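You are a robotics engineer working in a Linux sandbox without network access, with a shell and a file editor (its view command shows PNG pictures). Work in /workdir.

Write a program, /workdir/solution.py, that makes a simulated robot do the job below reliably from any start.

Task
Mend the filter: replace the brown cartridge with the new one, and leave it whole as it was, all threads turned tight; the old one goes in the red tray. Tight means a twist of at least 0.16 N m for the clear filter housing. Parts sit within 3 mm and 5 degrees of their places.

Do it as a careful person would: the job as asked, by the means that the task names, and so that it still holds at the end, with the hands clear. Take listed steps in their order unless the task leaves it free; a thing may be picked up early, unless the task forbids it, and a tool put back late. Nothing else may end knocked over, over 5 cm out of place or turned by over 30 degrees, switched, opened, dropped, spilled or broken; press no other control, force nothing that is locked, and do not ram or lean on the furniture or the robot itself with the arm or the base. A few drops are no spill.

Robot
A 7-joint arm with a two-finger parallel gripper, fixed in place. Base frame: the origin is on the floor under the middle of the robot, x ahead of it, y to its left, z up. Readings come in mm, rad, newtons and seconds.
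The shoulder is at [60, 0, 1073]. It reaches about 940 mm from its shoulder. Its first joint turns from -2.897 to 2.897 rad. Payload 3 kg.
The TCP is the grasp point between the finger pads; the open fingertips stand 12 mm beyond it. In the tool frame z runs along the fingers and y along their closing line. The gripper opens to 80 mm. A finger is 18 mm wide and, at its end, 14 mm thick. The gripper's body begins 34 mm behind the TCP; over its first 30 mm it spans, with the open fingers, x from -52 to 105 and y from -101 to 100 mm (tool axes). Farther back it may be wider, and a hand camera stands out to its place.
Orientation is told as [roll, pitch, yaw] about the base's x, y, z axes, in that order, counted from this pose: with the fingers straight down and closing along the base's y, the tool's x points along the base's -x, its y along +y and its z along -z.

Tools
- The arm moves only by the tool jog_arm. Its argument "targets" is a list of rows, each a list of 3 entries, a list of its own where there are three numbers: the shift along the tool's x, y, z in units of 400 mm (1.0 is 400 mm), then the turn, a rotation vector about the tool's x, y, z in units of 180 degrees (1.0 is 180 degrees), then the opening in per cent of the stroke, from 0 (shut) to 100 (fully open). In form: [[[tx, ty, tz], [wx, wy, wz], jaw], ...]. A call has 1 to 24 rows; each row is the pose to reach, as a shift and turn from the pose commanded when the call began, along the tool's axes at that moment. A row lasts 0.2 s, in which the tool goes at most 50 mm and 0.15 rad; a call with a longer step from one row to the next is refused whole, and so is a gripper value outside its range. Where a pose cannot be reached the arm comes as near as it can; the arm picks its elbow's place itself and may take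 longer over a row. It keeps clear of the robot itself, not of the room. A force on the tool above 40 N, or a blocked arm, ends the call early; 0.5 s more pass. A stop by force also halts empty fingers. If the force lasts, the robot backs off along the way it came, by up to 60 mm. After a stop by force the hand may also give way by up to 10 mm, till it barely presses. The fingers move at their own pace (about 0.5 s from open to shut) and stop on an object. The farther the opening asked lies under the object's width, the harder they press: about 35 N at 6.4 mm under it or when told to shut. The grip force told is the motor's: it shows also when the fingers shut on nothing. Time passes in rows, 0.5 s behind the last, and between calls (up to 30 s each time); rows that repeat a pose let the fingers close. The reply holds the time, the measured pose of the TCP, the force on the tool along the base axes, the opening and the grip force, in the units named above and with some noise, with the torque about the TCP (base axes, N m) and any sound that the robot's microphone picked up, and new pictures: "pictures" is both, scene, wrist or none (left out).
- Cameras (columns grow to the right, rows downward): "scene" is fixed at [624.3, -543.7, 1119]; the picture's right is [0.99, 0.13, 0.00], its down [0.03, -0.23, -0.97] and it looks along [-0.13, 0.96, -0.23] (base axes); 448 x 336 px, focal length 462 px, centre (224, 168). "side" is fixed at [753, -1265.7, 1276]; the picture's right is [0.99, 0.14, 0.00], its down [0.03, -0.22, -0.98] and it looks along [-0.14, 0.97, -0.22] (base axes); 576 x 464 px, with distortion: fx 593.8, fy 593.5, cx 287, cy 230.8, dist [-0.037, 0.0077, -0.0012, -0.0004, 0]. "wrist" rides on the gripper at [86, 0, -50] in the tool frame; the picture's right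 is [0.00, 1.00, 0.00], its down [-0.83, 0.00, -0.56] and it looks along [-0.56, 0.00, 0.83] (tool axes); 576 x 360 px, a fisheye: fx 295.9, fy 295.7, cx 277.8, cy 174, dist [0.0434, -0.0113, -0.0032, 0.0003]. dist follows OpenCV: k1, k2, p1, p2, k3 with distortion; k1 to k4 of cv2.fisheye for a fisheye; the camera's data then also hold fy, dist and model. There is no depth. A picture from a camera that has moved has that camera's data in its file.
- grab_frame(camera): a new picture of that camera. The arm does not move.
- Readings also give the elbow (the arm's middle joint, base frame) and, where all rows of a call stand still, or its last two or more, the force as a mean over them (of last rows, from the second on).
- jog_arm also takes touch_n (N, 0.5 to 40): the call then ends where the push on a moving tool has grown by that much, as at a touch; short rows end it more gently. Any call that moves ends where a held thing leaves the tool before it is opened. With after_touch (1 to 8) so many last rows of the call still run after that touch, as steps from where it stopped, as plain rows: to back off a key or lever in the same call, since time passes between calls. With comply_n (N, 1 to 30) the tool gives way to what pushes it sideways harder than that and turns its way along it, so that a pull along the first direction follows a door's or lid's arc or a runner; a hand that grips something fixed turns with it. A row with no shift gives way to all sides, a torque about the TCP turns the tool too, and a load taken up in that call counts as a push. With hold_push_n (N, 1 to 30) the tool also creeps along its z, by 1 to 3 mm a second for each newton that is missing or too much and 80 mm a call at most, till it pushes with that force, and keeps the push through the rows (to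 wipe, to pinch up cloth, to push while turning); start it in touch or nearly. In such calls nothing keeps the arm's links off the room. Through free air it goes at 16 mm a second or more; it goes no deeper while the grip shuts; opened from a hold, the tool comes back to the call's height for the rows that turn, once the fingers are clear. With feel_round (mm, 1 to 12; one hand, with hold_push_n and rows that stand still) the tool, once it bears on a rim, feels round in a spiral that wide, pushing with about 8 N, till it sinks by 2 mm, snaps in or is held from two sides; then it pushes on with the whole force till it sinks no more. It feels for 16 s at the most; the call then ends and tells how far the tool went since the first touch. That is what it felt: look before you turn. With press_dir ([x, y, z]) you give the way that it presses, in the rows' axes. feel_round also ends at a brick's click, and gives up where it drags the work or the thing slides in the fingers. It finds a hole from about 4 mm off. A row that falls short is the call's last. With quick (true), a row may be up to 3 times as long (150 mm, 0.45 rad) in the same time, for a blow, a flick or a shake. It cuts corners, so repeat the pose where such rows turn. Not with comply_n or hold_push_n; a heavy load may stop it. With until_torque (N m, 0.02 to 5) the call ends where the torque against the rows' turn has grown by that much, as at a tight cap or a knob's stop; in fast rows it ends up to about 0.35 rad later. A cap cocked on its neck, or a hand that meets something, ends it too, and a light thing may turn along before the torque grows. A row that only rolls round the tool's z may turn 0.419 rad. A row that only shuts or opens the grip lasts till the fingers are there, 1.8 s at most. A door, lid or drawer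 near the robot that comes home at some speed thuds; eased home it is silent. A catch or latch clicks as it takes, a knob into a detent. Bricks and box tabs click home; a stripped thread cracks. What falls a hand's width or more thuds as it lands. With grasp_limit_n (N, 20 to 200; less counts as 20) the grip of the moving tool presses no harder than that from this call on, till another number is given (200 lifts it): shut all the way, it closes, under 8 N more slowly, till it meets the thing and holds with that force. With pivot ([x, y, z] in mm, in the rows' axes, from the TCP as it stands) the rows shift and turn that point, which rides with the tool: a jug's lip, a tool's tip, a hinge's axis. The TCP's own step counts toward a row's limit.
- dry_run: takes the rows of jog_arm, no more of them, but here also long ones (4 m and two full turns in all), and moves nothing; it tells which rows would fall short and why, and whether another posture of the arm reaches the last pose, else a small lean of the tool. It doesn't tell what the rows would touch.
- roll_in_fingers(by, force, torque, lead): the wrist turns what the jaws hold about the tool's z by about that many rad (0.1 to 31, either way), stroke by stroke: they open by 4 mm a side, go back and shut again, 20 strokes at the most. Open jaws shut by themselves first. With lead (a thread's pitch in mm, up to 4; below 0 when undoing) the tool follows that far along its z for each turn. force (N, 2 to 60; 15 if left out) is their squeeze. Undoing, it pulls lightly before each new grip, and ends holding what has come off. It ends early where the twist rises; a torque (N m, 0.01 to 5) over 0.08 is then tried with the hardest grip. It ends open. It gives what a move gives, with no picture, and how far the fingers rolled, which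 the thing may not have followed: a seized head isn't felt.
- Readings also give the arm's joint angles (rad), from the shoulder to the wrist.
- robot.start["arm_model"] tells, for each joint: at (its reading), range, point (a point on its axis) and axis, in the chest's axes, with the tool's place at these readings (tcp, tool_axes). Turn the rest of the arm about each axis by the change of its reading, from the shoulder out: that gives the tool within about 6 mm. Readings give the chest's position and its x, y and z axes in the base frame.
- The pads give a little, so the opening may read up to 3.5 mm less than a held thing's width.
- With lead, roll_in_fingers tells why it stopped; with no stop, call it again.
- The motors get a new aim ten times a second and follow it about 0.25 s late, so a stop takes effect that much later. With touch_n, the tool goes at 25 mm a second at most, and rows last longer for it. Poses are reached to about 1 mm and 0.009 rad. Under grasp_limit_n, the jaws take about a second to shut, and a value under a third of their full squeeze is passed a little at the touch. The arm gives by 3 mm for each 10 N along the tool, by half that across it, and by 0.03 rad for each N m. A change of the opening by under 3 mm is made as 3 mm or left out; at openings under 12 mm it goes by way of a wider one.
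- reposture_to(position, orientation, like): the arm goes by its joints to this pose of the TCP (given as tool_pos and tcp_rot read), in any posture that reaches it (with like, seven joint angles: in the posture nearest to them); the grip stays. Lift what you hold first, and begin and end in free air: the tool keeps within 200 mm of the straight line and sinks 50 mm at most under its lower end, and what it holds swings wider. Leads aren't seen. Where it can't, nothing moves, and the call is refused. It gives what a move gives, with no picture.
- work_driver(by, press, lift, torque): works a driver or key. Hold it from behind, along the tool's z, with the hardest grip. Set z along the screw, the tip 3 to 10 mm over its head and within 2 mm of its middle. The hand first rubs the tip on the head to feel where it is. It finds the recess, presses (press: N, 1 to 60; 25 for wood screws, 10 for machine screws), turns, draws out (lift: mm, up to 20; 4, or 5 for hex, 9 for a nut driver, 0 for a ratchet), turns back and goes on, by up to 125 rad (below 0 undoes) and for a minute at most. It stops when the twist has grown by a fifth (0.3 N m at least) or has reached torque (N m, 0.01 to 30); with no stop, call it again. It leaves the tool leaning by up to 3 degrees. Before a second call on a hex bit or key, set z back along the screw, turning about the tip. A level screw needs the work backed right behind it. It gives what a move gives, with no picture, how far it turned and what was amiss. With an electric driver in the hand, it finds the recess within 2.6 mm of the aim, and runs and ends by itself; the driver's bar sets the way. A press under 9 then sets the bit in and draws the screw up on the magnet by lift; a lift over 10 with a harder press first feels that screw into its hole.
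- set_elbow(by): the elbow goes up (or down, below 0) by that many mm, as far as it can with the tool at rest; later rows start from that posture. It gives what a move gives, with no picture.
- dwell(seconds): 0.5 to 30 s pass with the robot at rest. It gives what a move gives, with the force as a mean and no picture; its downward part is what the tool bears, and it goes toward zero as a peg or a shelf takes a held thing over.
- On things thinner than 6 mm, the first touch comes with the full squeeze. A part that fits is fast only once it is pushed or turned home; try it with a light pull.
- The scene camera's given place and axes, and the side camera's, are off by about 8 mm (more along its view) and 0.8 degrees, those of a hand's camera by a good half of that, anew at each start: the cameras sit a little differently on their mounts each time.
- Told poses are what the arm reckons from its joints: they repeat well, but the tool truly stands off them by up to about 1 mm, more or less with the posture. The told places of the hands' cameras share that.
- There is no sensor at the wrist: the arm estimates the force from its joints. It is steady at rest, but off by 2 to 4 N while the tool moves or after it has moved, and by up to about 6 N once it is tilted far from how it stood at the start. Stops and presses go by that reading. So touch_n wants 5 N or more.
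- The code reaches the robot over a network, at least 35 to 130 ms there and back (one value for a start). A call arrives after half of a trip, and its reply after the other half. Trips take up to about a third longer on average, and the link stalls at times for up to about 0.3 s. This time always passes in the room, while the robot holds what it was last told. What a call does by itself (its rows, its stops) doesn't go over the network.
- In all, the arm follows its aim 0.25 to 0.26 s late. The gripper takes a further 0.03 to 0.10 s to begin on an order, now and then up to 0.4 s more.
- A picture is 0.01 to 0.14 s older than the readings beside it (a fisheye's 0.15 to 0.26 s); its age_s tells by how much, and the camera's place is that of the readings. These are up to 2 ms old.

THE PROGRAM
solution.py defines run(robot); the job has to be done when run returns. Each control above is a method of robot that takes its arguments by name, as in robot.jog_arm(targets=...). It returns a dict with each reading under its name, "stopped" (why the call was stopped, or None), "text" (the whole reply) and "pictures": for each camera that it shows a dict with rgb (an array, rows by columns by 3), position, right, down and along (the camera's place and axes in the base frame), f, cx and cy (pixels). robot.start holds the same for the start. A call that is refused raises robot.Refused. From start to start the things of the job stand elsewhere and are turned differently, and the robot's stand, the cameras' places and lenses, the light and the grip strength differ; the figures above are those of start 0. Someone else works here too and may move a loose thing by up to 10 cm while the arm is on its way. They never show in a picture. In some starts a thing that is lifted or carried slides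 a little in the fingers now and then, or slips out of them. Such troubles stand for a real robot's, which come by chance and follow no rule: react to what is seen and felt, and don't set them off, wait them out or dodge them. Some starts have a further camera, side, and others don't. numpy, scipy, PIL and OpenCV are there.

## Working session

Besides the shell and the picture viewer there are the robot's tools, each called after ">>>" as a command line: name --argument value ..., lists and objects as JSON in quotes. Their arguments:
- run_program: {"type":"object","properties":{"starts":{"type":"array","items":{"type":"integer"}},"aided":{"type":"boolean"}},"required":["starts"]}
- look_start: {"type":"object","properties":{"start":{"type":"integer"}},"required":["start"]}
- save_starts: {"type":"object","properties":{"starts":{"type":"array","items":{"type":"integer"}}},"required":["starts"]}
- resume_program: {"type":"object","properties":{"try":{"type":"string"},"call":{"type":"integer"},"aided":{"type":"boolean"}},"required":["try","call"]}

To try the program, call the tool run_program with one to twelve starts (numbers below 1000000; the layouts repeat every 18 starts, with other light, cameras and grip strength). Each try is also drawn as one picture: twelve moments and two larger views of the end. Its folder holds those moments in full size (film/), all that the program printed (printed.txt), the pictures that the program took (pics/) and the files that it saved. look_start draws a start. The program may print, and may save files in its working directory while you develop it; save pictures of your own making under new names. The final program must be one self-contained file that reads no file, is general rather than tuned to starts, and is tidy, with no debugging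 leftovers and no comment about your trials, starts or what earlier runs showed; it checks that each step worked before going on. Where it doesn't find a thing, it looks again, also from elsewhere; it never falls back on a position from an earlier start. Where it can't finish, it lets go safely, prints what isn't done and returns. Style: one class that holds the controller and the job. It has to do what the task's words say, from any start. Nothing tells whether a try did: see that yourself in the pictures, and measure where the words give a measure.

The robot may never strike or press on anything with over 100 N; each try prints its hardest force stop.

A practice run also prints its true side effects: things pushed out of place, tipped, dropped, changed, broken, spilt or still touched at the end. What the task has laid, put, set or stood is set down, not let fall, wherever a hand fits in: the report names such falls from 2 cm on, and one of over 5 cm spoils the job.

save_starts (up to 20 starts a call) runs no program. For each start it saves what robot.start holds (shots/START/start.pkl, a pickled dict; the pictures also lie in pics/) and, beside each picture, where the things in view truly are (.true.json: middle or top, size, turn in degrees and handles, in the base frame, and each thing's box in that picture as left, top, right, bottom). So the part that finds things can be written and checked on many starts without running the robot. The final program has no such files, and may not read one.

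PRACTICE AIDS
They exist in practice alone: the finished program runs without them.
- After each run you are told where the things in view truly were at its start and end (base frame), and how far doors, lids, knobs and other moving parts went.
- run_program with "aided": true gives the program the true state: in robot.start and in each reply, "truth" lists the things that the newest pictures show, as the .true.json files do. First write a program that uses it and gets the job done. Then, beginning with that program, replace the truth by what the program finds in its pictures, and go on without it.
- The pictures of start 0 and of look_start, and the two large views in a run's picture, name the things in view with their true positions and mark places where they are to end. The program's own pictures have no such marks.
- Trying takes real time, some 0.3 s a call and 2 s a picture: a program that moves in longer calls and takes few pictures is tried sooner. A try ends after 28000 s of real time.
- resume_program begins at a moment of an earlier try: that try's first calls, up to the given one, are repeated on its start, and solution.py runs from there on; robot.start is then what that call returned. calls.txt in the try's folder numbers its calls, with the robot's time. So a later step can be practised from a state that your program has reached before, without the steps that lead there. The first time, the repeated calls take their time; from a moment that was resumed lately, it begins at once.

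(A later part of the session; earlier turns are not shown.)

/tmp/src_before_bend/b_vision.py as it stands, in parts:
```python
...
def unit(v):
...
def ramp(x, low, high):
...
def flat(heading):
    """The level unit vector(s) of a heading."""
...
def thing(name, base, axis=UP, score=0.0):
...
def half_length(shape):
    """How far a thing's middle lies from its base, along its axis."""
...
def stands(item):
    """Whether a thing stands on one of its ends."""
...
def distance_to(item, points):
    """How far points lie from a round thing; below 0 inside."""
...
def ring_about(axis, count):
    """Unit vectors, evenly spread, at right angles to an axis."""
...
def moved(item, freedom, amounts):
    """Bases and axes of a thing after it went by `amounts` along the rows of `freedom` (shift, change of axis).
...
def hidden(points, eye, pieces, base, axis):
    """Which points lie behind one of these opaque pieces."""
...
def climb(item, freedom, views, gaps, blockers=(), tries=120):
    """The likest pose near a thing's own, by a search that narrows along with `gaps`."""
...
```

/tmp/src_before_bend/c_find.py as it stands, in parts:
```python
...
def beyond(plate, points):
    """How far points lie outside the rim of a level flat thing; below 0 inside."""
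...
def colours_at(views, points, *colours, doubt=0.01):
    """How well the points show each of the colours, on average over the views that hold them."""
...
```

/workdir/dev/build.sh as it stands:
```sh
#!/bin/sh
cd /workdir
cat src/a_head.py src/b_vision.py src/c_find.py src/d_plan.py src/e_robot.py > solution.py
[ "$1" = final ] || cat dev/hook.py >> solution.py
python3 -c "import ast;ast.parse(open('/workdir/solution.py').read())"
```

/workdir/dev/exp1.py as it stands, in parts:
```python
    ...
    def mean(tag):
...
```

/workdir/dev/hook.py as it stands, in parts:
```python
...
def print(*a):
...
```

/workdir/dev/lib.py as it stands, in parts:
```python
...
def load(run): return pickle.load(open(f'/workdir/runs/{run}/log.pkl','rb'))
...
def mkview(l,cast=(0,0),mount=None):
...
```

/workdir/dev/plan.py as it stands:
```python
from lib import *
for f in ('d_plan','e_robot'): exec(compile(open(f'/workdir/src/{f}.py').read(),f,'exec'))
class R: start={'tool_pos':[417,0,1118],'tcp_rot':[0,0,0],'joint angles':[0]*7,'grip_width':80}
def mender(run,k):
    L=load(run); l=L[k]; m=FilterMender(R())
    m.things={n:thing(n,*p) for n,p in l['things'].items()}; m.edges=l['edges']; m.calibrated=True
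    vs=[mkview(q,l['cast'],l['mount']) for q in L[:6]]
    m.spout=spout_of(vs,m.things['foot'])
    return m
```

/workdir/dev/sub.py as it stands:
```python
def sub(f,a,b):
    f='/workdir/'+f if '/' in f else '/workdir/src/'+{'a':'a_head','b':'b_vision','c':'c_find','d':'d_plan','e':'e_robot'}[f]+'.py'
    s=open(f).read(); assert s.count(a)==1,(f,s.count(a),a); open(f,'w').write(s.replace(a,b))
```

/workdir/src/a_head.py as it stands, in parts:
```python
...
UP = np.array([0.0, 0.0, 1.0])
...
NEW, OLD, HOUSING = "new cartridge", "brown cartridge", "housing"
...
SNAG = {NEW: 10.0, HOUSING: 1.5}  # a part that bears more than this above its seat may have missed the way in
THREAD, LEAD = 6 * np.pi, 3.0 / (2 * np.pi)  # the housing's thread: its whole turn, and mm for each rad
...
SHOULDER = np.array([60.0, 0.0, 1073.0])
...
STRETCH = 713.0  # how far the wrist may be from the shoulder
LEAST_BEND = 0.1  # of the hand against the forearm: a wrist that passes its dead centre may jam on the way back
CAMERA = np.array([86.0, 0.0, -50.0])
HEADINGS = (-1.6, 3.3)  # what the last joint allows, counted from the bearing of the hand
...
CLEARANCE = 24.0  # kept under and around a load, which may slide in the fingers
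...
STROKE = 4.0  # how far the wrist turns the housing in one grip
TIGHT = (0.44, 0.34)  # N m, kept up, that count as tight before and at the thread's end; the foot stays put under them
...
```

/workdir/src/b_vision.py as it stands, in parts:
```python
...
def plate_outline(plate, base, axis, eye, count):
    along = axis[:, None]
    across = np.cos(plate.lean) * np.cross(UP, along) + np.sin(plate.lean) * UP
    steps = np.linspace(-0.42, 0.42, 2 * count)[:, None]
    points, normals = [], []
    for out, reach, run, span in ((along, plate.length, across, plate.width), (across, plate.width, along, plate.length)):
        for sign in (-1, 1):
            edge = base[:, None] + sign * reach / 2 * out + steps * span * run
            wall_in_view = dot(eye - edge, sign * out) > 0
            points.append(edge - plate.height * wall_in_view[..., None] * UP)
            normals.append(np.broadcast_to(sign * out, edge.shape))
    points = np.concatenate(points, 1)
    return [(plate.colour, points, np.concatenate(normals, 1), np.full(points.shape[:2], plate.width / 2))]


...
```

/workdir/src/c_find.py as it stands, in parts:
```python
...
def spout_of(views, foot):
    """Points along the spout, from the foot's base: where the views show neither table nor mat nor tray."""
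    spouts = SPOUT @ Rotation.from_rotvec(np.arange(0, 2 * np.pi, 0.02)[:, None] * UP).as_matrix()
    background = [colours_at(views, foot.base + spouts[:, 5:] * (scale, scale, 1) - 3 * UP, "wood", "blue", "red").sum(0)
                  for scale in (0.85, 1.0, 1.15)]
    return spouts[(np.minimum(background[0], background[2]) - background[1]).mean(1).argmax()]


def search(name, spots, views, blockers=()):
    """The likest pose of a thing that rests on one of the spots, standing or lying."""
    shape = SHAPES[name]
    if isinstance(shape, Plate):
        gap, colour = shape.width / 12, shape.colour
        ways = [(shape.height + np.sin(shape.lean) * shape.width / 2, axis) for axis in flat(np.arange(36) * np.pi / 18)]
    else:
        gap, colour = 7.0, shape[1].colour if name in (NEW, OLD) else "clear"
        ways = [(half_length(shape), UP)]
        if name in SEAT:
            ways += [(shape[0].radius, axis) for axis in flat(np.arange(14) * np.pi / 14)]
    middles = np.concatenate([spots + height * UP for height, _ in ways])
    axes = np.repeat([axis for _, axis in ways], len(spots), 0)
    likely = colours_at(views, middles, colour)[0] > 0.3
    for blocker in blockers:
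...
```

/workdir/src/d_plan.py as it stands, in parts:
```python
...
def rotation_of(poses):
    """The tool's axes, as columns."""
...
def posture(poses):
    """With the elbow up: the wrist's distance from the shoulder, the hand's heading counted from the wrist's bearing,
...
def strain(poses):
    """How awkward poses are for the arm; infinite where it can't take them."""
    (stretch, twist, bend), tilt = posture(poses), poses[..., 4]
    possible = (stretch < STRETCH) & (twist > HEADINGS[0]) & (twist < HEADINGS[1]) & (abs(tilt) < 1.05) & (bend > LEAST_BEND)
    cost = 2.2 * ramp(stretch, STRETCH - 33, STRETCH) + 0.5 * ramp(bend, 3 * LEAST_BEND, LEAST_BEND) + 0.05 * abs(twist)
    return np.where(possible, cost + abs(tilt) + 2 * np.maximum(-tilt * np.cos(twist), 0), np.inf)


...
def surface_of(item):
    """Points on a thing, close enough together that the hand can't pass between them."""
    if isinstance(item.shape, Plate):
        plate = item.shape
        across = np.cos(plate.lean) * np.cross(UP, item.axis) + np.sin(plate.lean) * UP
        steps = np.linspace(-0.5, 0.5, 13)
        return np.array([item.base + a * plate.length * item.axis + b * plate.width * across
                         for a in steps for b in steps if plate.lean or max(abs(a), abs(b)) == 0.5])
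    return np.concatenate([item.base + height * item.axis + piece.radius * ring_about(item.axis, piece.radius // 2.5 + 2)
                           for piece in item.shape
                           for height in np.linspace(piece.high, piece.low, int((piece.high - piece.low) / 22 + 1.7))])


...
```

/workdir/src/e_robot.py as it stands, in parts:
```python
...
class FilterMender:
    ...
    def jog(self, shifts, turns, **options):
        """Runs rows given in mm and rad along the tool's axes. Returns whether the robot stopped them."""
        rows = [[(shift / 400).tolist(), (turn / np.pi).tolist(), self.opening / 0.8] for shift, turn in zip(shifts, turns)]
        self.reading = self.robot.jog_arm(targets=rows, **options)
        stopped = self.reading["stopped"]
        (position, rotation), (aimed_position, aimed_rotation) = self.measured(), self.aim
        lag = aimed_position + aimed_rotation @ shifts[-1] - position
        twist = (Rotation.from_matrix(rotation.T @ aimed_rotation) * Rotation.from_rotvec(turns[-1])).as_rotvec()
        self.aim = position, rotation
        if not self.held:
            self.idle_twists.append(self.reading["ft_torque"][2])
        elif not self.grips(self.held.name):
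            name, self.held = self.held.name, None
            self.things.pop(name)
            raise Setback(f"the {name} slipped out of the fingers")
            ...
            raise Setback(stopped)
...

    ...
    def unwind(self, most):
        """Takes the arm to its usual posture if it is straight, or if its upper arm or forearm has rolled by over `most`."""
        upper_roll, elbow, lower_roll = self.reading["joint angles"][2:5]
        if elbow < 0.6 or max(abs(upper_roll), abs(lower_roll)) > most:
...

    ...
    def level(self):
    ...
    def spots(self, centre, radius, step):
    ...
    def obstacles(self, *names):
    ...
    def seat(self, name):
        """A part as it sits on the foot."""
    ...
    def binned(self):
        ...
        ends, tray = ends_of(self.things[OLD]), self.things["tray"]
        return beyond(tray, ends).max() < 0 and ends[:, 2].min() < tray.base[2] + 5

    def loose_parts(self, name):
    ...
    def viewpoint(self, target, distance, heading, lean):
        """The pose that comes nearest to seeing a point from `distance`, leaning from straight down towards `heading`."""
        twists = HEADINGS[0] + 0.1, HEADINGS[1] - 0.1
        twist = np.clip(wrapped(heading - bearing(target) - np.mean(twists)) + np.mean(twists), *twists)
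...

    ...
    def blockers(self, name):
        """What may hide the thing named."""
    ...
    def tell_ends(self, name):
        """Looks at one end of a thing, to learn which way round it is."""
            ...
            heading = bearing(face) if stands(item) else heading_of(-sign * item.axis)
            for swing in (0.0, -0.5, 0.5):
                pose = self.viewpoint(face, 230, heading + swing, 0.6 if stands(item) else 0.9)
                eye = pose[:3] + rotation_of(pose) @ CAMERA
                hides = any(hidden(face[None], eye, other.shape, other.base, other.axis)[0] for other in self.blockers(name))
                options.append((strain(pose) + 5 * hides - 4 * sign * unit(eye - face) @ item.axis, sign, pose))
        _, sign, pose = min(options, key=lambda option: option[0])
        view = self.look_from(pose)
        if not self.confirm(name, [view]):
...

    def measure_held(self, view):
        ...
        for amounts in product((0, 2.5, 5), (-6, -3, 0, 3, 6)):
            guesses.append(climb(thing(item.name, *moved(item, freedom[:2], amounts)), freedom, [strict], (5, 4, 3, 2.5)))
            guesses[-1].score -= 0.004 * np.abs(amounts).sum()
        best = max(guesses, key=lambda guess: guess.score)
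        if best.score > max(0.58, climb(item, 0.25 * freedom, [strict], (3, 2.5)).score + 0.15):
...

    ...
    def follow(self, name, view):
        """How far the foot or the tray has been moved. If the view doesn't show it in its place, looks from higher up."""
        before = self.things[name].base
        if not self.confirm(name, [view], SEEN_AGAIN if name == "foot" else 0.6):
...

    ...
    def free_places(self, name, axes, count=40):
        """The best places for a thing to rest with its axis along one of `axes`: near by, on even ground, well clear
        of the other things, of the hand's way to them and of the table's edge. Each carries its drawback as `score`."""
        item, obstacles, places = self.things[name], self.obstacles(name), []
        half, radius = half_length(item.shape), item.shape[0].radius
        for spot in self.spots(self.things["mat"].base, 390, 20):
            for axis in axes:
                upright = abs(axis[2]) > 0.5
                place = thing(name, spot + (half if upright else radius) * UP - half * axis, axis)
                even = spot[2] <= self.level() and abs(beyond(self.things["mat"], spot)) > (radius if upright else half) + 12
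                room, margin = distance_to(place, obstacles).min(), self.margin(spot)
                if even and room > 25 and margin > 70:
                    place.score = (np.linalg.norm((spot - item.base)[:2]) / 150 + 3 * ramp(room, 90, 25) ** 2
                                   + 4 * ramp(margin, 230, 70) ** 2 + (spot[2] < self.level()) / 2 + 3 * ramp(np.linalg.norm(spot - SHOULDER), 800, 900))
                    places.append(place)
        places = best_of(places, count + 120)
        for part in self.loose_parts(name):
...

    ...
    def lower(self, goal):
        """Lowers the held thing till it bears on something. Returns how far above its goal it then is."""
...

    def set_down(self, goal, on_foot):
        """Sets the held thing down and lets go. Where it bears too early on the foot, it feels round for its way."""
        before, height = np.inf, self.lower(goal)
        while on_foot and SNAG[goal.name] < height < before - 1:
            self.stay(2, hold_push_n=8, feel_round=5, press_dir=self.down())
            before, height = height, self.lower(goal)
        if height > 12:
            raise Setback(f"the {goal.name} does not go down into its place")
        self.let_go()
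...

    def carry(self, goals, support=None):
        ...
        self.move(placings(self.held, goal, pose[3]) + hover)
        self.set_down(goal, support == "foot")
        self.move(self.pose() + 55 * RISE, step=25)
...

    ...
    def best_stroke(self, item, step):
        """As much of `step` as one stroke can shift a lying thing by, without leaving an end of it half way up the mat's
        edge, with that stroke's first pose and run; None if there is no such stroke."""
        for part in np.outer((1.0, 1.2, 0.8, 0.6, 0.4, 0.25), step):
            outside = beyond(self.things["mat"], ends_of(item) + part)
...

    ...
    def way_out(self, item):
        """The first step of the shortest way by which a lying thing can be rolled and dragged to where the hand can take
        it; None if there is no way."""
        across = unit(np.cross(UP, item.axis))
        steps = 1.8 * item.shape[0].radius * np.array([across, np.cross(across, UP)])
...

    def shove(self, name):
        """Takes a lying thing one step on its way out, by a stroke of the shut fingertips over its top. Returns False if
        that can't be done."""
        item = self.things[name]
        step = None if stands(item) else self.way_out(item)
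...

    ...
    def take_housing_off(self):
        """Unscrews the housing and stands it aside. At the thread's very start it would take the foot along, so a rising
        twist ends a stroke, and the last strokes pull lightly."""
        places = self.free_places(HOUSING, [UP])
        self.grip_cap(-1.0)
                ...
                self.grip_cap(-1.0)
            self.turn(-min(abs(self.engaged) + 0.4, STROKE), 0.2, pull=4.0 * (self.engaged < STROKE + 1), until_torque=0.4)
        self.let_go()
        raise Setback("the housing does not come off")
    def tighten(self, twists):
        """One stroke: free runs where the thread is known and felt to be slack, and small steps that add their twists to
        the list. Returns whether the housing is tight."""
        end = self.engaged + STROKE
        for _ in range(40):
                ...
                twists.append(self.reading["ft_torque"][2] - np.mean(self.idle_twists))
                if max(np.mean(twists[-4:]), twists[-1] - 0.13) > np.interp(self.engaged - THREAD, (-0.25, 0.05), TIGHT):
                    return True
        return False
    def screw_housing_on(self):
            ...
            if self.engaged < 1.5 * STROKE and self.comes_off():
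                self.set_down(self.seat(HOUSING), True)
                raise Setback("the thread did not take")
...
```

```bash
cd /workdir && cp -r src /tmp/src_before_tidy && cd dev && python3 - <<'E'
from sub import sub
sub('b','''    for out, reach, run, span in ((along, plate.length, across, plate.width), (across, plate.width, along, plate.length)):
''','''    sides = (along, plate.length), (across, plate.width)
    for (out, reach), (run, span) in (sides, sides[::-1]):
''')
sub('c','''    background = [colours_at(views, foot.base + spouts[:, 5:] * (scale, scale, 1) - 3 * UP, "wood", "blue", "red").sum(0)
                  for scale in (0.85, 1.0, 1.15)]
    return spouts[(np.minimum(background[0], background[2]) - background[1]).mean(1).argmax()]
''','''    lines = [foot.base + spouts[:, 5:] * (scale, scale, 1) - 3 * UP for scale in (0.85, 1.0, 1.15)]
    inner, middle, outer = (colours_at(views, line, "wood", "blue", "red").sum(0) for line in lines)
    return spouts[(np.minimum(inner, outer) - middle).mean(1).argmax()]
''')
sub('c','''        gap, colour = shape.width / 12, shape.colour
        ways = [(shape.height + np.sin(shape.lean) * shape.width / 2, axis) for axis in flat(np.arange(36) * np.pi / 18)]
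''','''        gap, colour, height = shape.width / 12, shape.colour, shape.height + np.sin(shape.lean) * shape.width / 2
        ways = [(height, axis) for axis in flat(np.arange(36) * np.pi / 18)]
''')
sub('d','''    possible = (stretch < STRETCH) & (twist > HEADINGS[0]) & (twist < HEADINGS[1]) & (abs(tilt) < 1.05) & (bend > LEAST_BEND)
''','''    possible = (stretch < STRETCH) & (twist == np.clip(twist, *HEADINGS)) & (bend > LEAST_BEND) & (abs(tilt) < 1.05)
''')
sub('d','''    return np.concatenate([item.base + height * item.axis + piece.radius * ring_about(item.axis, piece.radius // 2.5 + 2)
                           for piece in item.shape
                           for height in np.linspace(piece.high, piece.low, int((piece.high - piece.low) / 22 + 1.7))])
''','''    return np.concatenate([item.base + height * item.axis + radius * ring_about(item.axis, radius // 2.5 + 2)
                           for _, radius, low, high, _ in item.shape
                           for height in np.linspace(high, low, int((high - low) / 22 + 1.7))])
''')
sub('e','''        rows = [[(shift / 400).tolist(), (turn / np.pi).tolist(), self.opening / 0.8] for shift, turn in zip(shifts, turns)]
''','''        rows = [[shift, turn, self.opening / 0.8]
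                for shift, turn in zip((shifts / 400).tolist(), (turns / np.pi).tolist())]
''')
sub('e','''        """Takes the arm to its usual posture if it is straight, or if its upper arm or forearm has rolled by over `most`."""
''','''        """Takes the arm to its usual posture if it is straight, or if a part of it has rolled by more than `most`."""
''')
sub('e','''        return beyond(tray, ends).max() < 0 and ends[:, 2].min() < tray.base[2] + 5
''','''        return beyond(tray, ends).max() < 0 and ends[:, 2].min() < tray.base[2] + 5
''')
sub('e','''        """The pose that comes nearest to seeing a point from `distance`, leaning from straight down towards `heading`."""
''','''        """The pose nearest to one that sees a point from `distance`, leaning from straight down towards `heading`."""
''')
sub('e','''            for swing in (0.0, -0.5, 0.5):
                pose = self.viewpoint(face, 230, heading + swing, 0.6 if stands(item) else 0.9)
                eye = pose[:3] + rotation_of(pose) @ CAMERA
                hides = any(hidden(face[None], eye, other.shape, other.base, other.axis)[0] for other in self.blockers(name))
                options.append((strain(pose) + 5 * hides - 4 * sign * unit(eye - face) @ item.axis, sign, pose))
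''','''            for swing in (0.0, -0.5, 0.5):
                pose = self.viewpoint(face, 230, heading + swing, 0.6 if stands(item) else 0.9)
                eye = pose[:3] + rotation_of(pose) @ CAMERA
                hides = any(hidden(face, eye, other.shape, other.base, other.axis) for other in self.blockers(name))
                cost = min(strain(pose), 3) + 5 * hides - 4 * sign * unit(eye - face) @ item.axis
                options.append((cost, sign, pose))
''')
sub('e','''            guesses.append(climb(thing(item.name, *moved(item, freedom[:2], amounts)), freedom, [strict], (5, 4, 3, 2.5)))
            guesses[-1].score -= 0.004 * np.abs(amounts).sum()
''','''            guess = climb(thing(item.name, *moved(item, freedom[:2], amounts)), freedom, [strict], (5, 4, 3, 2.5))
            guess.score -= 0.004 * np.abs(amounts).sum()
            guesses.append(guess)
''')
sub('e','''        """How far the foot or the tray has been moved. If the view doesn't show it in its place, looks from higher up."""
''','''        """How far the foot or the tray has been moved. If the view doesn't show it, looks again from higher up."""
''')
sub('e','''        item, obstacles, places = self.things[name], self.obstacles(name), []
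        half, radius = half_length(item.shape), item.shape[0].radius
        for spot in self.spots(self.things["mat"].base, 390, 20):
            for axis in axes:
                upright = abs(axis[2]) > 0.5
                place = thing(name, spot + (half if upright else radius) * UP - half * axis, axis)
                even = spot[2] <= self.level() and abs(beyond(self.things["mat"], spot)) > (radius if upright else half) + 12
                room, margin = distance_to(place, obstacles).min(), self.margin(spot)
                if even and room > 25 and margin > 70:
                    place.score = (np.linalg.norm((spot - item.base)[:2]) / 150 + 3 * ramp(room, 90, 25) ** 2
                                   + 4 * ramp(margin, 230, 70) ** 2 + (spot[2] < self.level()) / 2 + 3 * ramp(np.linalg.norm(spot - SHOULDER), 800, 900))
                    places.append(place)
''','''        item, mat, obstacles, places = self.things[name], self.things["mat"], self.obstacles(name), []
        half, radius = half_length(item.shape), item.shape[0].radius
        for spot, axis in product(self.spots(mat.base, 390, 20), axes):
            height, spread = (half, radius) if abs(axis[2]) > 0.5 else (radius, half)
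            place = thing(name, spot + height * UP - half * axis, axis)
            even = spot[2] <= self.level() and abs(beyond(mat, spot)) > spread + 12
            room, margin = distance_to(place, obstacles).min(), self.margin(spot)
            if even and room > 25 and margin > 70:
                way, reach = np.linalg.norm((spot - item.base)[:2]), np.linalg.norm(spot - SHOULDER)
                place.score = (way / 150 + 3 * ramp(reach, 800, 900) + 3 * ramp(room, 90, 25) ** 2
                               + 4 * ramp(margin, 230, 70) ** 2 + (spot[2] < self.level()) / 2)
                places.append(place)
''')
sub('e','''        """As much of `step` as one stroke can shift a lying thing by, without leaving an end of it half way up the mat's
        edge, with that stroke's first pose and run; None if there is no such stroke."""
''','''        """As much of `step` as one stroke can shift a lying thing by, without leaving an end of it half way up the
        mat's edge, with that stroke's first pose and run; None if there is no such stroke."""
''')
sub('e','''        """The first step of the shortest way by which a lying thing can be rolled and dragged to where the hand can take
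        it; None if there is no way."""
''','''        """The first step of the shortest way by which a lying thing can be rolled and dragged to where the hand can
        take it; None if there is no way."""
''')
sub('e','''        """Takes a lying thing one step on its way out, by a stroke of the shut fingertips over its top. Returns False if
        that can't be done."""
''','''        """Takes a lying thing one step on its way out, by a stroke of the shut fingertips over its top. Returns False
        if that can't be done."""
''')
sub('e','''        """Unscrews the housing and stands it aside. At the thread's very start it would take the foot along, so a rising
        twist ends a stroke, and the last strokes pull lightly."""
''','''        """Unscrews the housing and stands it aside. At the thread's very start it would take the foot along, so a
        rising twist ends a stroke, and the last strokes pull lightly."""
''')
sub('e','''            self.turn(-min(abs(self.engaged) + 0.4, STROKE), 0.2, pull=4.0 * (self.engaged < STROKE + 1), until_torque=0.4)
''','''            pull = 4.0 if self.engaged < STROKE + 1 else 0.0
            self.turn(-min(abs(self.engaged) + 0.4, STROKE), 0.2, pull, until_torque=0.4)
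''')
sub('e','''        """One stroke: free runs where the thread is known and felt to be slack, and small steps that add their twists to
        the list. Returns whether the housing is tight."""
''','''        """One stroke: free runs where the thread is known and felt to be slack, and small steps that add their twists
        to the list. Returns whether the housing is tight."""
''')
sub('e','''                if max(np.mean(twists[-4:]), twists[-1] - 0.13) > np.interp(self.engaged - THREAD, (-0.25, 0.05), TIGHT):
''','''                enough = np.interp(self.engaged - THREAD, (-0.25, 0.05), TIGHT)
                if max(np.mean(twists[-4:]), twists[-1] - 0.13) > enough:
''')
sub('e','''    def set_down(self, goal, on_foot):
        """Sets the held thing down and lets go. Where it bears too early on the foot, it feels round for its way."""
        before, height = np.inf, self.lower(goal)
        while on_foot and SNAG[goal.name] < height < before - 1:
''','''    def set_down(self, goal, support):
        """Sets the held thing down and lets go. Where it bears too early on the foot, it feels round for its way."""
        before, height = np.inf, self.lower(goal)
        while support == "foot" and SNAG[goal.name] < height < before - 1:
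''')
sub('e','''        if height > 12:
''','''        if height > (12 if support else CLEARANCE - 4):
''')
sub('e','''self.set_down(goal, support == "foot")''','''self.set_down(goal, support)''')
sub('e','''self.set_down(self.seat(HOUSING), True)''','''self.set_down(self.seat(HOUSING), "foot")''')
E
cd ..; awk 'length>120{print FILENAME": "FNR": "$0}' src/*.py; cd dev; cat ends.py | head -40
```

```text
from lib import *
rows=[]
for d in sorted(glob.glob('/workdir/runs/02[3-9]_start*')+glob.glob('/workdir/runs/03*_start*')):
    if not os.path.exists(d+'/log.pkl'): continue
    run=d.split('/')[-1]; L=load(run)
    for k,l in enumerate(L[6:-1],6):
      for name,key in ((HOUSING,'housing'),(NEW,'new')):
        if name not in L[k+1]['things'] or l['held']: continue
        t=[t for t in l['truth'] if key in t['name'] and 'centre' in t]
        if not t: continue
        t=t[0]; it=thing(name,*L[k+1]['things'][name])
        if np.linalg.norm(middle_of(it)-t['centre'])>9 or (it.base[2]>755 and stands(it) and t['tilt']<20): continue
        ti=np.radians(t['tilt'])
        v=mkview(l,l['cast'],l['mount'])
        for sign in (-1,1):
            face=middle_of(it)+sign*half_length(it.shape)*it.axis; e=v.eye-face; dist=np.linalg.norm(e); c=sign*unit(e)@it.axis
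            if c<0.45 or dist>330 or dist<110 or not in_sight(v,face+25*ring_about(it.axis,8),[]).all(): continue
            if stands(it): opn=t['tilt']>90
            else: opn=None
            ring=ring_about(it.axis,16); S=lambda r:sample(v.tones[...,0],project(v,face+r*ring))
            if name==HOUSING: val=np.median(S(6))-np.percentile(np.concatenate([S(18),S(22),S(25)]),20)
            else: val=np.percentile(np.concatenate([S(3),S(5.5)]),15)-np.percentile(S(14),25)
            px=project(v,face).round().astype(int); r=int(40*296/dist)
            crop=cv2.getRectSubPix(np.uint8(np.clip(v.rgb,0,255)),(2*r,2*r),tuple(map(float,px)))
            rows.append((name,run,k,opn,val,c,cv2.resize(crop,(100,100))))
for name in (HOUSING,NEW):
    R=sorted([r for r in rows if r[0]==name],key=lambda r:r[4]); print(name,len(R))
    print(' closed',np.percentile([r[4] for r in R if r[3]==False],[0,5,50,95,100]),' open',[round(r[4],2) for r in R if r[3]],'lying',[round(r[4],2) for r in R if r[3] is None])
    sel=R[-28:] if name==HOUSING else R[:28]
    ims=[cv2.putText(r[6][:,:,::-1].copy(),'%.2f'%r[4],(2,14),0,0.5,(0,255,255),1) for r in sel]
    cv2.imwrite('m_%s.png'%name[:3],np.vstack([np.hstack(ims[:14]),np.hstack(ims[14:28])]))
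cv2.imwrite('m.png',np.vstack([cv2.imread('m_hou.png'),cv2.imread('m_new.png')]))
```

```bash
cd /workdir/dev && cat > p9.py <<'E'
from mc3 import *
for run in ('045_start222','045_start225','045_start229','045_start230'):
    m=mender(run,6)
    class Stop(Exception): pass
    def lf(pose): print(run,pose.round(2),np.round(posture(pose),2)); raise Stop
    m.look_from=lf
    try: m.tell_ends(NEW)
    except Stop: pass
    print([ (p.base.round(),round(p.score,2)) for p in m.free_places(HOUSING,[UP])[:2]])
E
python3 p9.py && cd .. && dev/build.sh
```

```text
045_start222 [125.04 461.01 892.71   0.29   0.48] [347.03  -1.33   0.32]
[(array([364., 640., 738.]), np.float64(1.25)), (array([364., 660., 738.]), np.float64(1.28))]
045_start225 [399.71 609.29 888.37   0.3    0.48] [548.75  -0.85   0.36]
[(array([319., 603., 739.]), np.float64(3.42)), (array([339., 603., 739.]), np.float64(3.49))]
045_start229 [236.51 513.5  889.46   0.16   0.48] [418.27  -1.24   0.34]
[(array([520., 565., 737.]), np.float64(2.23)), (array([520., 585., 737.]), np.float64(2.24))]
045_start230 [424.54 177.18 891.22  -0.48   0.48] [270.92  -1.13   0.13]
[(array([726.,  94., 738.]), np.float64(1.21)), (array([706.,  94., 738.]), np.float64(1.23))]
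```

>>> run_program --starts '[238,239,240,241,242,243,244,245,246,247,248,249]' --aided true

```text
start 238: the program ran to its end; ended at 496 s after 264 calls; force stops 0; side effects: none; picture: runs/046_start238/film.png
truly, at the start (base frame, mm): new cartridge middle [383.0, 599.0, 789.0], turned 90.0 degrees; clear filter housing middle [470.0, 435.0, 830.0], turned -45.0 degrees; brown cartridge middle [470.0, 435.0, 823.0], turned -45.0 degrees; red tray top [615.0, 297.0, 742.0], turned -45.0 degrees
truly, at the end (base frame, mm): new cartridge middle [383.0, 599.0, 789.0], turned 90.0 degrees; clear filter housing middle [470.0, 435.0, 830.0], turned -45.0 degrees; brown cartridge middle [470.0, 435.0, 823.0], turned -45.0 degrees; red tray top [615.0, 297.0, 742.0], turned -45.0 degrees
Setback: the filter is not to be seen.
Setback: the filter is not to be seen.
Setback: the filter is not to be seen.
Setback: the filter is not to be seen.
Setback: the filter is not to be seen.
Setback: the filter is not to be seen.
Setback: the filter is not to be seen.
Setback: the filter is not to be seen.
Setback: the filter is not to be seen.
Not done: put the brown cartridge in the tray; fit the new cartridge; screw the housing on tight.
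END t=496 calls=264 pics=67 cpu=37

start 239: the program ran to its end; ended at 389 s after 220 calls; force stops 0; side effects: none; picture: runs/046_start239/film.png
truly, at the start (base frame, mm): new cartridge middle [381.0, 586.0, 789.0], turned -99.0 degrees; clear filter housing middle [541.0, 435.0, 830.0], turned -45.0 degrees; brown cartridge middle [541.0, 435.0, 823.0], turned -45.0 degrees; red tray top [686.0, 297.0, 742.0], turned -45.0 degrees; filter foot middle [553.0, 429.0, 771.0], turned -45.0 degrees; blue filter mat middle [544.0, 438.0, 734.0], turned -45.0 degrees
truly, at the end (base frame, mm): new cartridge middle [539.0, 433.0, 823.0], turned -105.0 degrees; clear filter housing middle [539.0, 434.0, 830.0], turned -37.0 degrees; brown cartridge middle [684.0, 297.0, 793.0], turned -50.0 degrees; red tray top [685.0, 297.0, 742.0], turned -45.0 degrees; filter foot middle [551.0, 427.0, 771.0], turned -48.0 degrees; blue filter mat middle [544.0, 439.0, 734.0], turned -45.0 degrees
The filter is mended.
END t=389 calls=220 pics=28 cpu=19

start 240: the program ran to its end; ended at 447 s after 253 calls; force stops 0; side effects: none; picture: runs/046_start240/film.png
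truly, at the start (base frame, mm): new cartridge middle [240.0, 521.0, 750.0], turned -45.0 degrees; clear filter housing middle [470.0, 506.0, 830.0], turned -45.0 degrees; brown cartridge middle [470.0, 506.0, 823.0], turned -45.0 degrees; red tray top [615.0, 368.0, 742.0], turned -45.0 degrees; filter foot middle [482.0, 500.0, 771.0], turned -45.0 degrees; red tray middle [615.0, 368.0, 753.0], turned -45.0 degrees; blue filter mat middle [474.0, 509.0, 734.0], turned -45.0 degrees
truly, at the end (base frame, mm): new cartridge middle [469.0, 503.0, 823.0], turned 162.0 degrees; clear filter housing middle [469.0, 504.0, 830.0], turned -21.0 degrees; brown cartridge middle [616.0, 367.0, 793.0], turned -48.0 degrees; red tray top [615.0, 367.0, 742.0], turned -45.0 degrees; filter foot middle [481.0, 499.0, 771.0], turned -43.0 degrees; blue filter mat middle [474.0, 509.0, 734.0], turned -45.0 degrees
The filter is mended.
END t=447 calls=253 pics=34 cpu=23

start 241: the program ran to its end; ended at 384 s after 220 calls; force stops 0; side effects: none; picture: runs/046_start241/film.png
truly, at the start (base frame, mm): new cartridge middle [284.0, 556.0, 789.0], turned 140.0 degrees; clear filter housing middle [470.0, 435.0, 830.0], turned -45.0 degrees; brown cartridge middle [470.0, 435.0, 823.0], turned -45.0 degrees; red tray top [615.0, 297.0, 742.0], turned -45.0 degrees; filter foot middle [482.0, 429.0, 771.0], turned -45.0 degrees; blue filter mat middle [474.0, 438.0, 734.0], turned -45.0 degrees; red tray middle [615.0, 297.0, 753.0], turned -45.0 degrees; tap filter leaflet middle [621.0, 696.0, 863.0], turned -33.0 degrees
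truly, at the end (base frame, mm): new cartridge middle [469.0, 433.0, 823.0], turned 160.0 degrees; clear filter housing middle [469.0, 433.0, 830.0], turned -39.0 degrees; brown cartridge middle [614.0, 296.0, 793.0], turned -50.0 degrees; red tray top [615.0, 297.0, 742.0], turned -45.0 degrees; filter foot middle [481.0, 427.0, 771.0], turned -48.0 degrees; blue filter mat middle [474.0, 439.0, 734.0], turned -45.0 degrees
The filter is mended.
END t=384 calls=220 pics=28 cpu=21

start 242: the program ran to its end; ended at 397 s after 218 calls; force stops 0; side effects: none; picture: runs/046_start242/film.png
truly, at the start (base frame, mm): new cartridge middle [514.0, 674.0, 789.0], turned 144.0 degrees; clear filter housing middle [612.0, 506.0, 830.0], turned -45.0 degrees; brown cartridge middle [612.0, 506.0, 823.0], turned -45.0 degrees; red tray top [757.0, 368.0, 742.0], turned -45.0 degrees; red tray middle [757.0, 368.0, 753.0], turned -45.0 degrees; filter foot middle [624.0, 500.0, 771.0], turned -45.0 degrees
truly, at the end (base frame, mm): new cartridge middle [611.0, 506.0, 823.0], turned 144.0 degrees; clear filter housing middle [611.0, 506.0, 830.0], turned -23.0 degrees; brown cartridge middle [757.0, 368.0, 793.0], turned -45.0 degrees; red tray top [756.0, 368.0, 742.0], turned -45.0 degrees; filter foot middle [623.0, 500.0, 771.0], turned -46.0 degrees; blue filter mat middle [615.0, 509.0, 734.0], turned -45.0 degrees
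The filter is mended.
END t=397 calls=218 pics=28 cpu=18

start 243: the program ran to its end; ended at 688 s after 362 calls; force stops 0; side effects: none; picture: runs/046_start243/film.png
truly, at the start (base frame, mm): new cartridge middle [514.0, 671.0, 750.0], turned -45.0 degrees; clear filter housing middle [506.0, 470.0, 830.0], turned -45.0 degrees; brown cartridge middle [506.0, 470.0, 823.0], turned -45.0 degrees; red tray top [651.0, 332.0, 742.0], turned -45.0 degrees; filter foot middle [518.0, 464.0, 771.0], turned -45.0 degrees; blue filter mat middle [509.0, 474.0, 734.0], turned -45.0 degrees; red tray middle [651.0, 332.0, 753.0], turned -45.0 degrees
truly, at the end (base frame, mm): new cartridge middle [506.0, 470.0, 823.0], turned 177.0 degrees; clear filter housing middle [506.0, 470.0, 830.0], turned -50.0 degrees; brown cartridge middle [651.0, 331.0, 793.0], turned -48.0 degrees; red tray top [651.0, 332.0, 742.0], turned -45.0 degrees; filter foot middle [518.0, 464.0, 771.0], turned -45.0 degrees; blue filter mat middle [509.0, 474.0, 734.0], turned -45.0 degrees
Setback: the new cartridge slipped out of the fingers.
The filter is mended.
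END t=688 calls=362 pics=51 cpu=58

start 244: the program ran to its end; ended at 391 s after 221 calls; force stops 0; side effects: none; picture: runs/046_start244/film.png
truly, at the start (base frame, mm): new cartridge middle [288.0, 578.0, 789.0], turned -26.0 degrees; clear filter housing middle [470.0, 506.0, 830.0], turned -45.0 degrees; brown cartridge middle [470.0, 506.0, 823.0], turned -45.0 degrees; red tray top [615.0, 368.0, 742.0], turned -45.0 degrees
truly, at the end (base frame, mm): new cartridge middle [470.0, 505.0, 823.0], turned -31.0 degrees; clear filter housing middle [469.0, 505.0, 830.0], turned -39.0 degrees; brown cartridge middle [618.0, 370.0, 793.0], turned -49.0 degrees; red tray top [615.0, 368.0, 742.0], turned -45.0 degrees; filter foot middle [481.0, 499.0, 771.0], turned -47.0 degrees; blue filter mat middle [474.0, 509.0, 734.0], turned -45.0 degrees
The filter is mended.
END t=391 calls=221 pics=28 cpu=19

start 245: the program ran to its end; ended at 383 s after 220 calls; force stops 0; side effects: none; picture: runs/046_start245/film.png
truly, at the start (base frame, mm): new cartridge middle [421.0, 614.0, 789.0], turned -158.0 degrees; clear filter housing middle [506.0, 541.0, 830.0], turned -45.0 degrees; brown cartridge middle [506.0, 541.0, 823.0], turned -45.0 degrees; red tray top [651.0, 403.0, 742.0], turned -45.0 degrees
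truly, at the end (base frame, mm): new cartridge middle [506.0, 542.0, 823.0], turned -169.0 degrees; clear filter housing middle [506.0, 542.0, 830.0], turned -24.0 degrees; brown cartridge middle [651.0, 405.0, 793.0], turned -47.0 degrees; red tray top [651.0, 403.0, 742.0], turned -45.0 degrees; filter foot middle [518.0, 536.0, 771.0], turned -46.0 degrees; blue filter mat middle [509.0, 545.0, 734.0], turned -45.0 degrees
The filter is mended.
END t=383 calls=220 pics=28 cpu=17

start 246: the program ran to its end; ended at 393 s after 219 calls; force stops 0; side effects: none; picture: runs/046_start246/film.png
truly, at the start (base frame, mm): new cartridge middle [386.0, 653.0, 789.0], turned 16.0 degrees; clear filter housing middle [576.0, 541.0, 830.0], turned -45.0 degrees; brown cartridge middle [576.0, 541.0, 823.0], turned -45.0 degrees; red tray top [721.0, 403.0, 742.0], turned -45.0 degrees; filter foot middle [588.0, 535.0, 771.0], turned -45.0 degrees; blue filter mat middle [580.0, 544.0, 734.0], turned -45.0 degrees; red tray middle [721.0, 403.0, 753.0], turned -45.0 degrees
truly, at the end (base frame, mm): new cartridge middle [578.0, 541.0, 823.0], turned 127.0 degrees; clear filter housing middle [577.0, 541.0, 830.0], turned 5.0 degrees; brown cartridge middle [721.0, 401.0, 793.0], turned -46.0 degrees; red tray top [722.0, 403.0, 742.0], turned -45.0 degrees; filter foot middle [590.0, 535.0, 771.0], turned -46.0 degrees; blue filter mat middle [580.0, 545.0, 734.0], turned -45.0 degrees
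The filter is mended.
END t=393 calls=219 pics=28 cpu=18

start 247: the program ran to its end; ended at 455 s after 252 calls; force stops 0; side effects: none; picture: runs/046_start247/film.png
truly, at the start (base frame, mm): new cartridge middle [359.0, 557.0, 750.0], turned 128.0 degrees; clear filter housing middle [647.0, 470.0, 830.0], turned -45.0 degrees; brown cartridge middle [647.0, 470.0, 823.0], turned -45.0 degrees; red tray top [792.0, 332.0, 742.0], turned -45.0 degrees
truly, at the end (base frame, mm): new cartridge middle [645.0, 471.0, 823.0], turned -60.0 degrees; clear filter housing middle [645.0, 471.0, 830.0], turned -9.0 degrees; brown cartridge middle [795.0, 334.0, 793.0], turned -45.0 degrees; red tray top [792.0, 332.0, 742.0], turned -45.0 degrees; filter foot middle [657.0, 464.0, 771.0], turned -48.0 degrees; blue filter mat middle [651.0, 474.0, 734.0], turned -45.0 degrees
The filter is mended.
END t=455 calls=252 pics=34 cpu=22

start 248: the program ran to its end; ended at 521 s after 300 calls; force stops 0; side effects: none; picture: runs/046_start248/film.png
truly, at the start (base frame, mm): new cartridge middle [548.0, 141.0, 750.0], turned -89.0 degrees; clear filter housing middle [690.0, -75.0, 830.0], turned -90.0 degrees; brown cartridge middle [690.0, -75.0, 823.0], turned -90.0 degrees; red tray top [695.0, -275.0, 742.0], turned -90.0 degrees; filter foot middle [695.0, -87.0, 771.0], turned -90.0 degrees; blue filter mat middle [695.0, -75.0, 734.0], turned -90.0 degrees; red tray middle [695.0, -275.0, 753.0], turned -90.0 degrees
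truly, at the end (base frame, mm): new cartridge middle [691.0, -75.0, 823.0], turned 131.0 degrees; clear filter housing middle [692.0, -75.0, 830.0], turned -75.0 degrees; brown cartridge middle [695.0, -275.0, 793.0], turned -92.0 degrees; red tray top [696.0, -275.0, 742.0], turned -90.0 degrees; filter foot middle [696.0, -87.0, 771.0], turned -90.0 degrees; blue filter mat middle [696.0, -75.0, 734.0], turned -90.0 degrees
Setback: the new cartridge slipped out of the fingers.
Setback: the housing slipped out of the fingers.
The filter is mended.
END t=520 calls=300 pics=45 cpu=39

start 249: the program ran to its end; ended at 531 s after 299 calls; force stops 0; side effects: none; picture: runs/046_start249/film.png
truly, at the start (base frame, mm): new cartridge middle [503.0, 474.0, 789.0], turned 140.0 degrees; clear filter housing middle [541.0, 364.0, 830.0], turned -45.0 degrees; brown cartridge middle [541.0, 364.0, 823.0], turned -45.0 degrees; red tray top [686.0, 226.0, 742.0], turned -45.0 degrees; filter foot middle [553.0, 358.0, 771.0], turned -45.0 degrees; blue filter mat middle [544.0, 368.0, 734.0], turned -45.0 degrees; red tray middle [686.0, 226.0, 753.0], turned -45.0 degrees
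truly, at the end (base frame, mm): new cartridge middle [541.0, 364.0, 823.0], turned 127.0 degrees; clear filter housing middle [541.0, 364.0, 830.0], turned -115.0 degrees; brown cartridge middle [685.0, 224.0, 793.0], turned -48.0 degrees; red tray top [686.0, 226.0, 742.0], turned -45.0 degrees; filter foot middle [553.0, 358.0, 771.0], turned -45.0 degrees; blue filter mat middle [545.0, 368.0, 734.0], turned -45.0 degrees
Setback: the housing slipped out of the fingers.
The filter is mended.
END t=531 calls=299 pics=43 cpu=29
```

```bash
cd /workdir/dev && grep -v "^  #" ../runs/046_start238/trace.txt | cut -c1-200 | head -20; python3 - <<'E'
from lib import *
L=load('046_start238')
ims=[]
for k in (0,1,2,8,9,10):
    l=L[k]; v=mkview(l,l['cast'],l['mount']); print(k,l['cast'],{n:(p[0].round(),p[1].round(2)) for n,p in l['things'].items()})
    ims.append(np.asarray(l['pictures']['wrist']['rgb'])[:,:,::-1])
cv2.imwrite('m.png',np.vstack([np.hstack(ims[:3]),np.hstack(ims[3:])]))
E
```

```text
> get_bearings cpu 1
> locate leaflet cpu 4
   note False p2 leaflet [631.84  76.77 788.28] [ 0.7  -0.71  0.  ] 0.36 
!! Setback: the filter is not to be seen.
> get_bearings cpu 5
> locate leaflet cpu 8
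   note True p10 leaflet [1112.11 -990.61  563.37] [-0.68 -0.73  0.  ] 0.59 
!! Setback: the filter is not to be seen.
> get_bearings cpu 9
> locate leaflet cpu 12
   note True p18 leaflet [1536.22 -672.51  497.75] [-0.67 -0.74  0.  ] 0.73 
!! Setback: the filter is not to be seen.
> get_bearings cpu 13
> locate leaflet cpu 16
   note True p26 leaflet [1159.3  -966.68  544.92] [-0.7  -0.71  0.  ] 0.74 
!! Setback: the filter is not to be seen.
> get_bearings cpu 17
> locate leaflet cpu 20
   note True p34 leaflet [ 1159.8  -1121.49   534.91] [ 0.59 -0.8   0.  ] 0.54 
!! Setback: the filter is not to be seen.
0 (0.0, 0.0) {'mat': (array([480., 460., 725.]), array([-0.71,  0.71,  0.  ]))}
1 (0.0, 0.0) {'mat': (array([480., 460., 725.]), array([-0.71,  0.71,  0.  ]))}
2 (0.0, 0.0) {'mat': (array([480., 460., 725.]), array([-0.71,  0.71,  0.  ]))}
8 [-0.01 -0.02] {'mat': (array([1060., -960.,  525.]), array([0.61, 0.79, 0.  ]))}
9 [-0.01 -0.02] {'mat': (array([1060., -960.,  525.]), array([0.61, 0.79, 0.  ]))}
10 [-0.01 -0.02] {'mat': (array([1060., -960.,  525.]), array([0.61, 0.79, 0.  ]))}
```

View /workdir/dev/m.png

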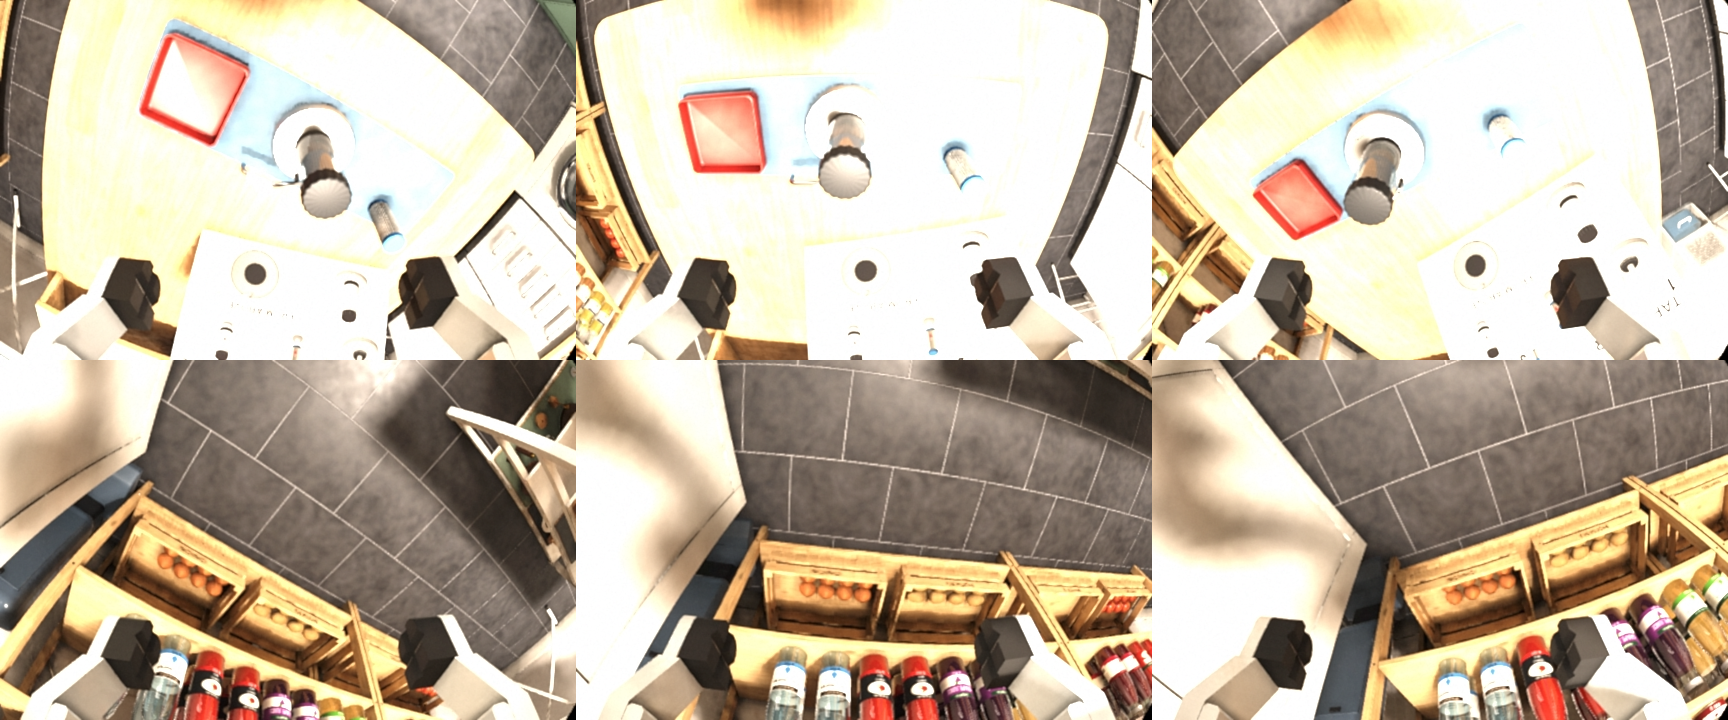

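```bash
cd /workdir/dev && cat > expo.py <<'E'
from lib import *
seen={}
for d in sorted(glob.glob('/workdir/runs/0*_start*/log.pkl')):
    run=d.split('/')[3]; s=int(run.split('start')[1])
    if int(run[:3])<23 or s in seen: continue
    try: L=load(run); im=np.asarray(L[1]['pictures']['wrist']['rgb'])
    except Exception as e: continue
    if L[1]['n']>8: continue
    c=im[60:230,120:460]
    seen[s]=(run,np.median(c.mean(2)),(c.max(2)>250).mean(),(c.min(2)>250).mean())
for s,x in sorted(seen.items(),key=lambda kv:kv[1][1]): print('L%2d'%(s%18),x[0],'%.0f %.2f %.2f'%x[1:])
E
python3 expo.py; ls ../runs/046_start238/pics | head -12; cat ../runs/046_start238/pics/001_wrist.json 2>/dev/null | head -30
```

```text
L11 046_start245 106 0.00 0.00
L14 027_start176 107 0.01 0.00
L10 036_start28 111 0.00 0.00
L 1 026_start127 112 0.00 0.00
L14 026_start122 116 0.01 0.01
L 7 036_start25 116 0.00 0.00
L 9 046_start243 117 0.00 0.00
L 9 031_start207 118 0.00 0.00
L11 024_start101 118 0.00 0.00
L 6 043_start222 119 0.00 0.00
L 2 023_start2 120 0.02 0.02
L10 024_start100 120 0.00 0.00
L 9 027_start135 122 0.03 0.02
L 2 038_start218 123 0.01 0.00
L13 046_start247 125 0.00 0.00
L 1 038_start217 127 0.02 0.02
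L16 038_start214 128 0.00 0.00
L 1 045_start235 128 0.00 0.00
L 9 027_start171 129 0.00 0.00
L 3 038_start219 129 0.00 0.00
L 6 027_start150 130 0.00 0.00
L14 024_start104 130 0.01 0.01
L 6 036_start24 131 0.00 0.00
L 2 031_start200 131 0.00 0.00
L12 036_start30 132 0.00 0.00
L10 023_start10 133 0.02 0.00
L 6 031_start204 134 0.00 0.00
L15 024_start105 134 0.02 0.02
L 3 023_start3 135 0.00 0.00
L15 036_start33 135 0.00 0.00
L13 024_start103 136 0.00 0.00
L 5 025_start113 136 0.00 0.00
L10 046_start244 136 0.00 0.00
L14 023_start14 137 0.00 0.00
L 9 023_start9 137 0.00 0.00
L17 045_start233 137 0.02 0.01
L 6 027_start168 137 0.03 0.00
L 7 043_start223 137 0.00 0.00
L14 043_start230 138 0.04 0.03
L11 025_start119 138 0.03 0.00
L 4 025_start112 139 0.02 0.01
L12 025_start120 139 0.01 0.00
L 2 025_start110 140 0.02 0.00
L15 023_start15 140 0.02 0.01
L 3 025_start111 140 0.03 0.02
L 6 025_start114 141 0.02 0.00
L13 026_start121 142 0.00 0.00
L13 027_start139 142 0.03 0.03
L13 027_start157 142 0.00 0.00
L 2 045_start236 142 0.03 0.02
L 7 025_start115 143 0.00 0.00
L12 038_start210 144 0.01 0.01
L17 024_start107 145 0.02 0.02
L 3 031_start201 145 0.00 0.00
L 7 031_start205 145 0.03 0.02
L 9 025_start117 145 0.00 0.00
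L14 027_start140 146 0.02 0.01
L12 046_start246 146 0.02 0.00
L12 024_start102 146 0.03 0.02
L 5 023_start5 147 0.00 0.00
L 4 038_start220 147 0.02 0.01
L 4 031_start202 147 0.03 0.03
L15 026_start123 148 0.02 0.00
L 5 046_start239 149 0.03 0.02
L12 023_start12 150 0.02 0.02
L13 038_start211 151 0.02 0.00
L16 024_start106 152 0.02 0.02
L15 038_start213 152 0.02 0.02
L14 038_start212 152 0.02 0.02
L10 031_start208 152 0.02 0.02
L 2 036_start20 153 0.03 0.02
L 9 027_start153 154 0.03 0.02
L10 043_start226 154 0.03 0.02
L 7 023_start7 155 0.02 0.02
L15 046_start249 156 0.04 0.02
L 1 024_start109 156 0.02 0.01
L 5 038_start221 156 0.03 0.03
L 0 026_start126 156 0.00 0.00
L 8 046_start242 157 0.03 0.02
L 5 036_start23 158 0.03 0.02
L14 046_start248 158 0.02 0.01
L12 043_start228 159 0.02 0.02
L16 045_start232 159 0.00 0.00
L 7 046_start241 160 0.00 0.00
L17 038_start215 161 0.03 0.03
L 0 024_start108 161 0.03 0.03
L 6 046_start240 161 0.05 0.03
L17 026_start125 162 0.06 0.04
L 8 025_start116 163 0.05 0.00
L 3 045_start237 163 0.03 0.02
L 9 043_start225 163 0.04 0.04
L13 027_start175 164 0.03 0.03
L16 026_start124 166 0.03 0.02
L14 027_start158 166 0.03 0.03
L 0 038_start216 166 0.08 0.04
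L11 023_start11 167 0.05 0.02
L 5 031_start203 167 0.04 0.02
L15 043_start231 167 0.04 0.02
L14 036_start32 168 0.04 0.03
L 0 045_start234 169 0.03 0.02
L 6 027_start132 170 0.15 0.05
L16 023_start16 170 0.10 0.04
L13 043_start229 172 0.04 0.03
L 8 043_start224 174 0.11 0.04
L 8 031_start206 176 0.03 0.02
L17 024_start17 178 0.31 0.03
L10 025_start118 179 0.10 0.03
L11 043_start227 182 0.04 0.02
L 8 023_start8 229 0.74 0.09
L 4 046_start238 254 0.90 0.59
000_scene.json
000_scene.png
000_side.json
000_side.png
000_wrist.json
000_wrist.png
004_wrist.json
004_wrist.png
007_wrist.json
007_wrist.png
011_wrist.json
011_wrist.png
```

>>> save_starts --starts '[238]'

```text
shots/238: start.pkl, pics/000_scene.true.json, pics/000_wrist.true.json, pics/000_side.true.json
```

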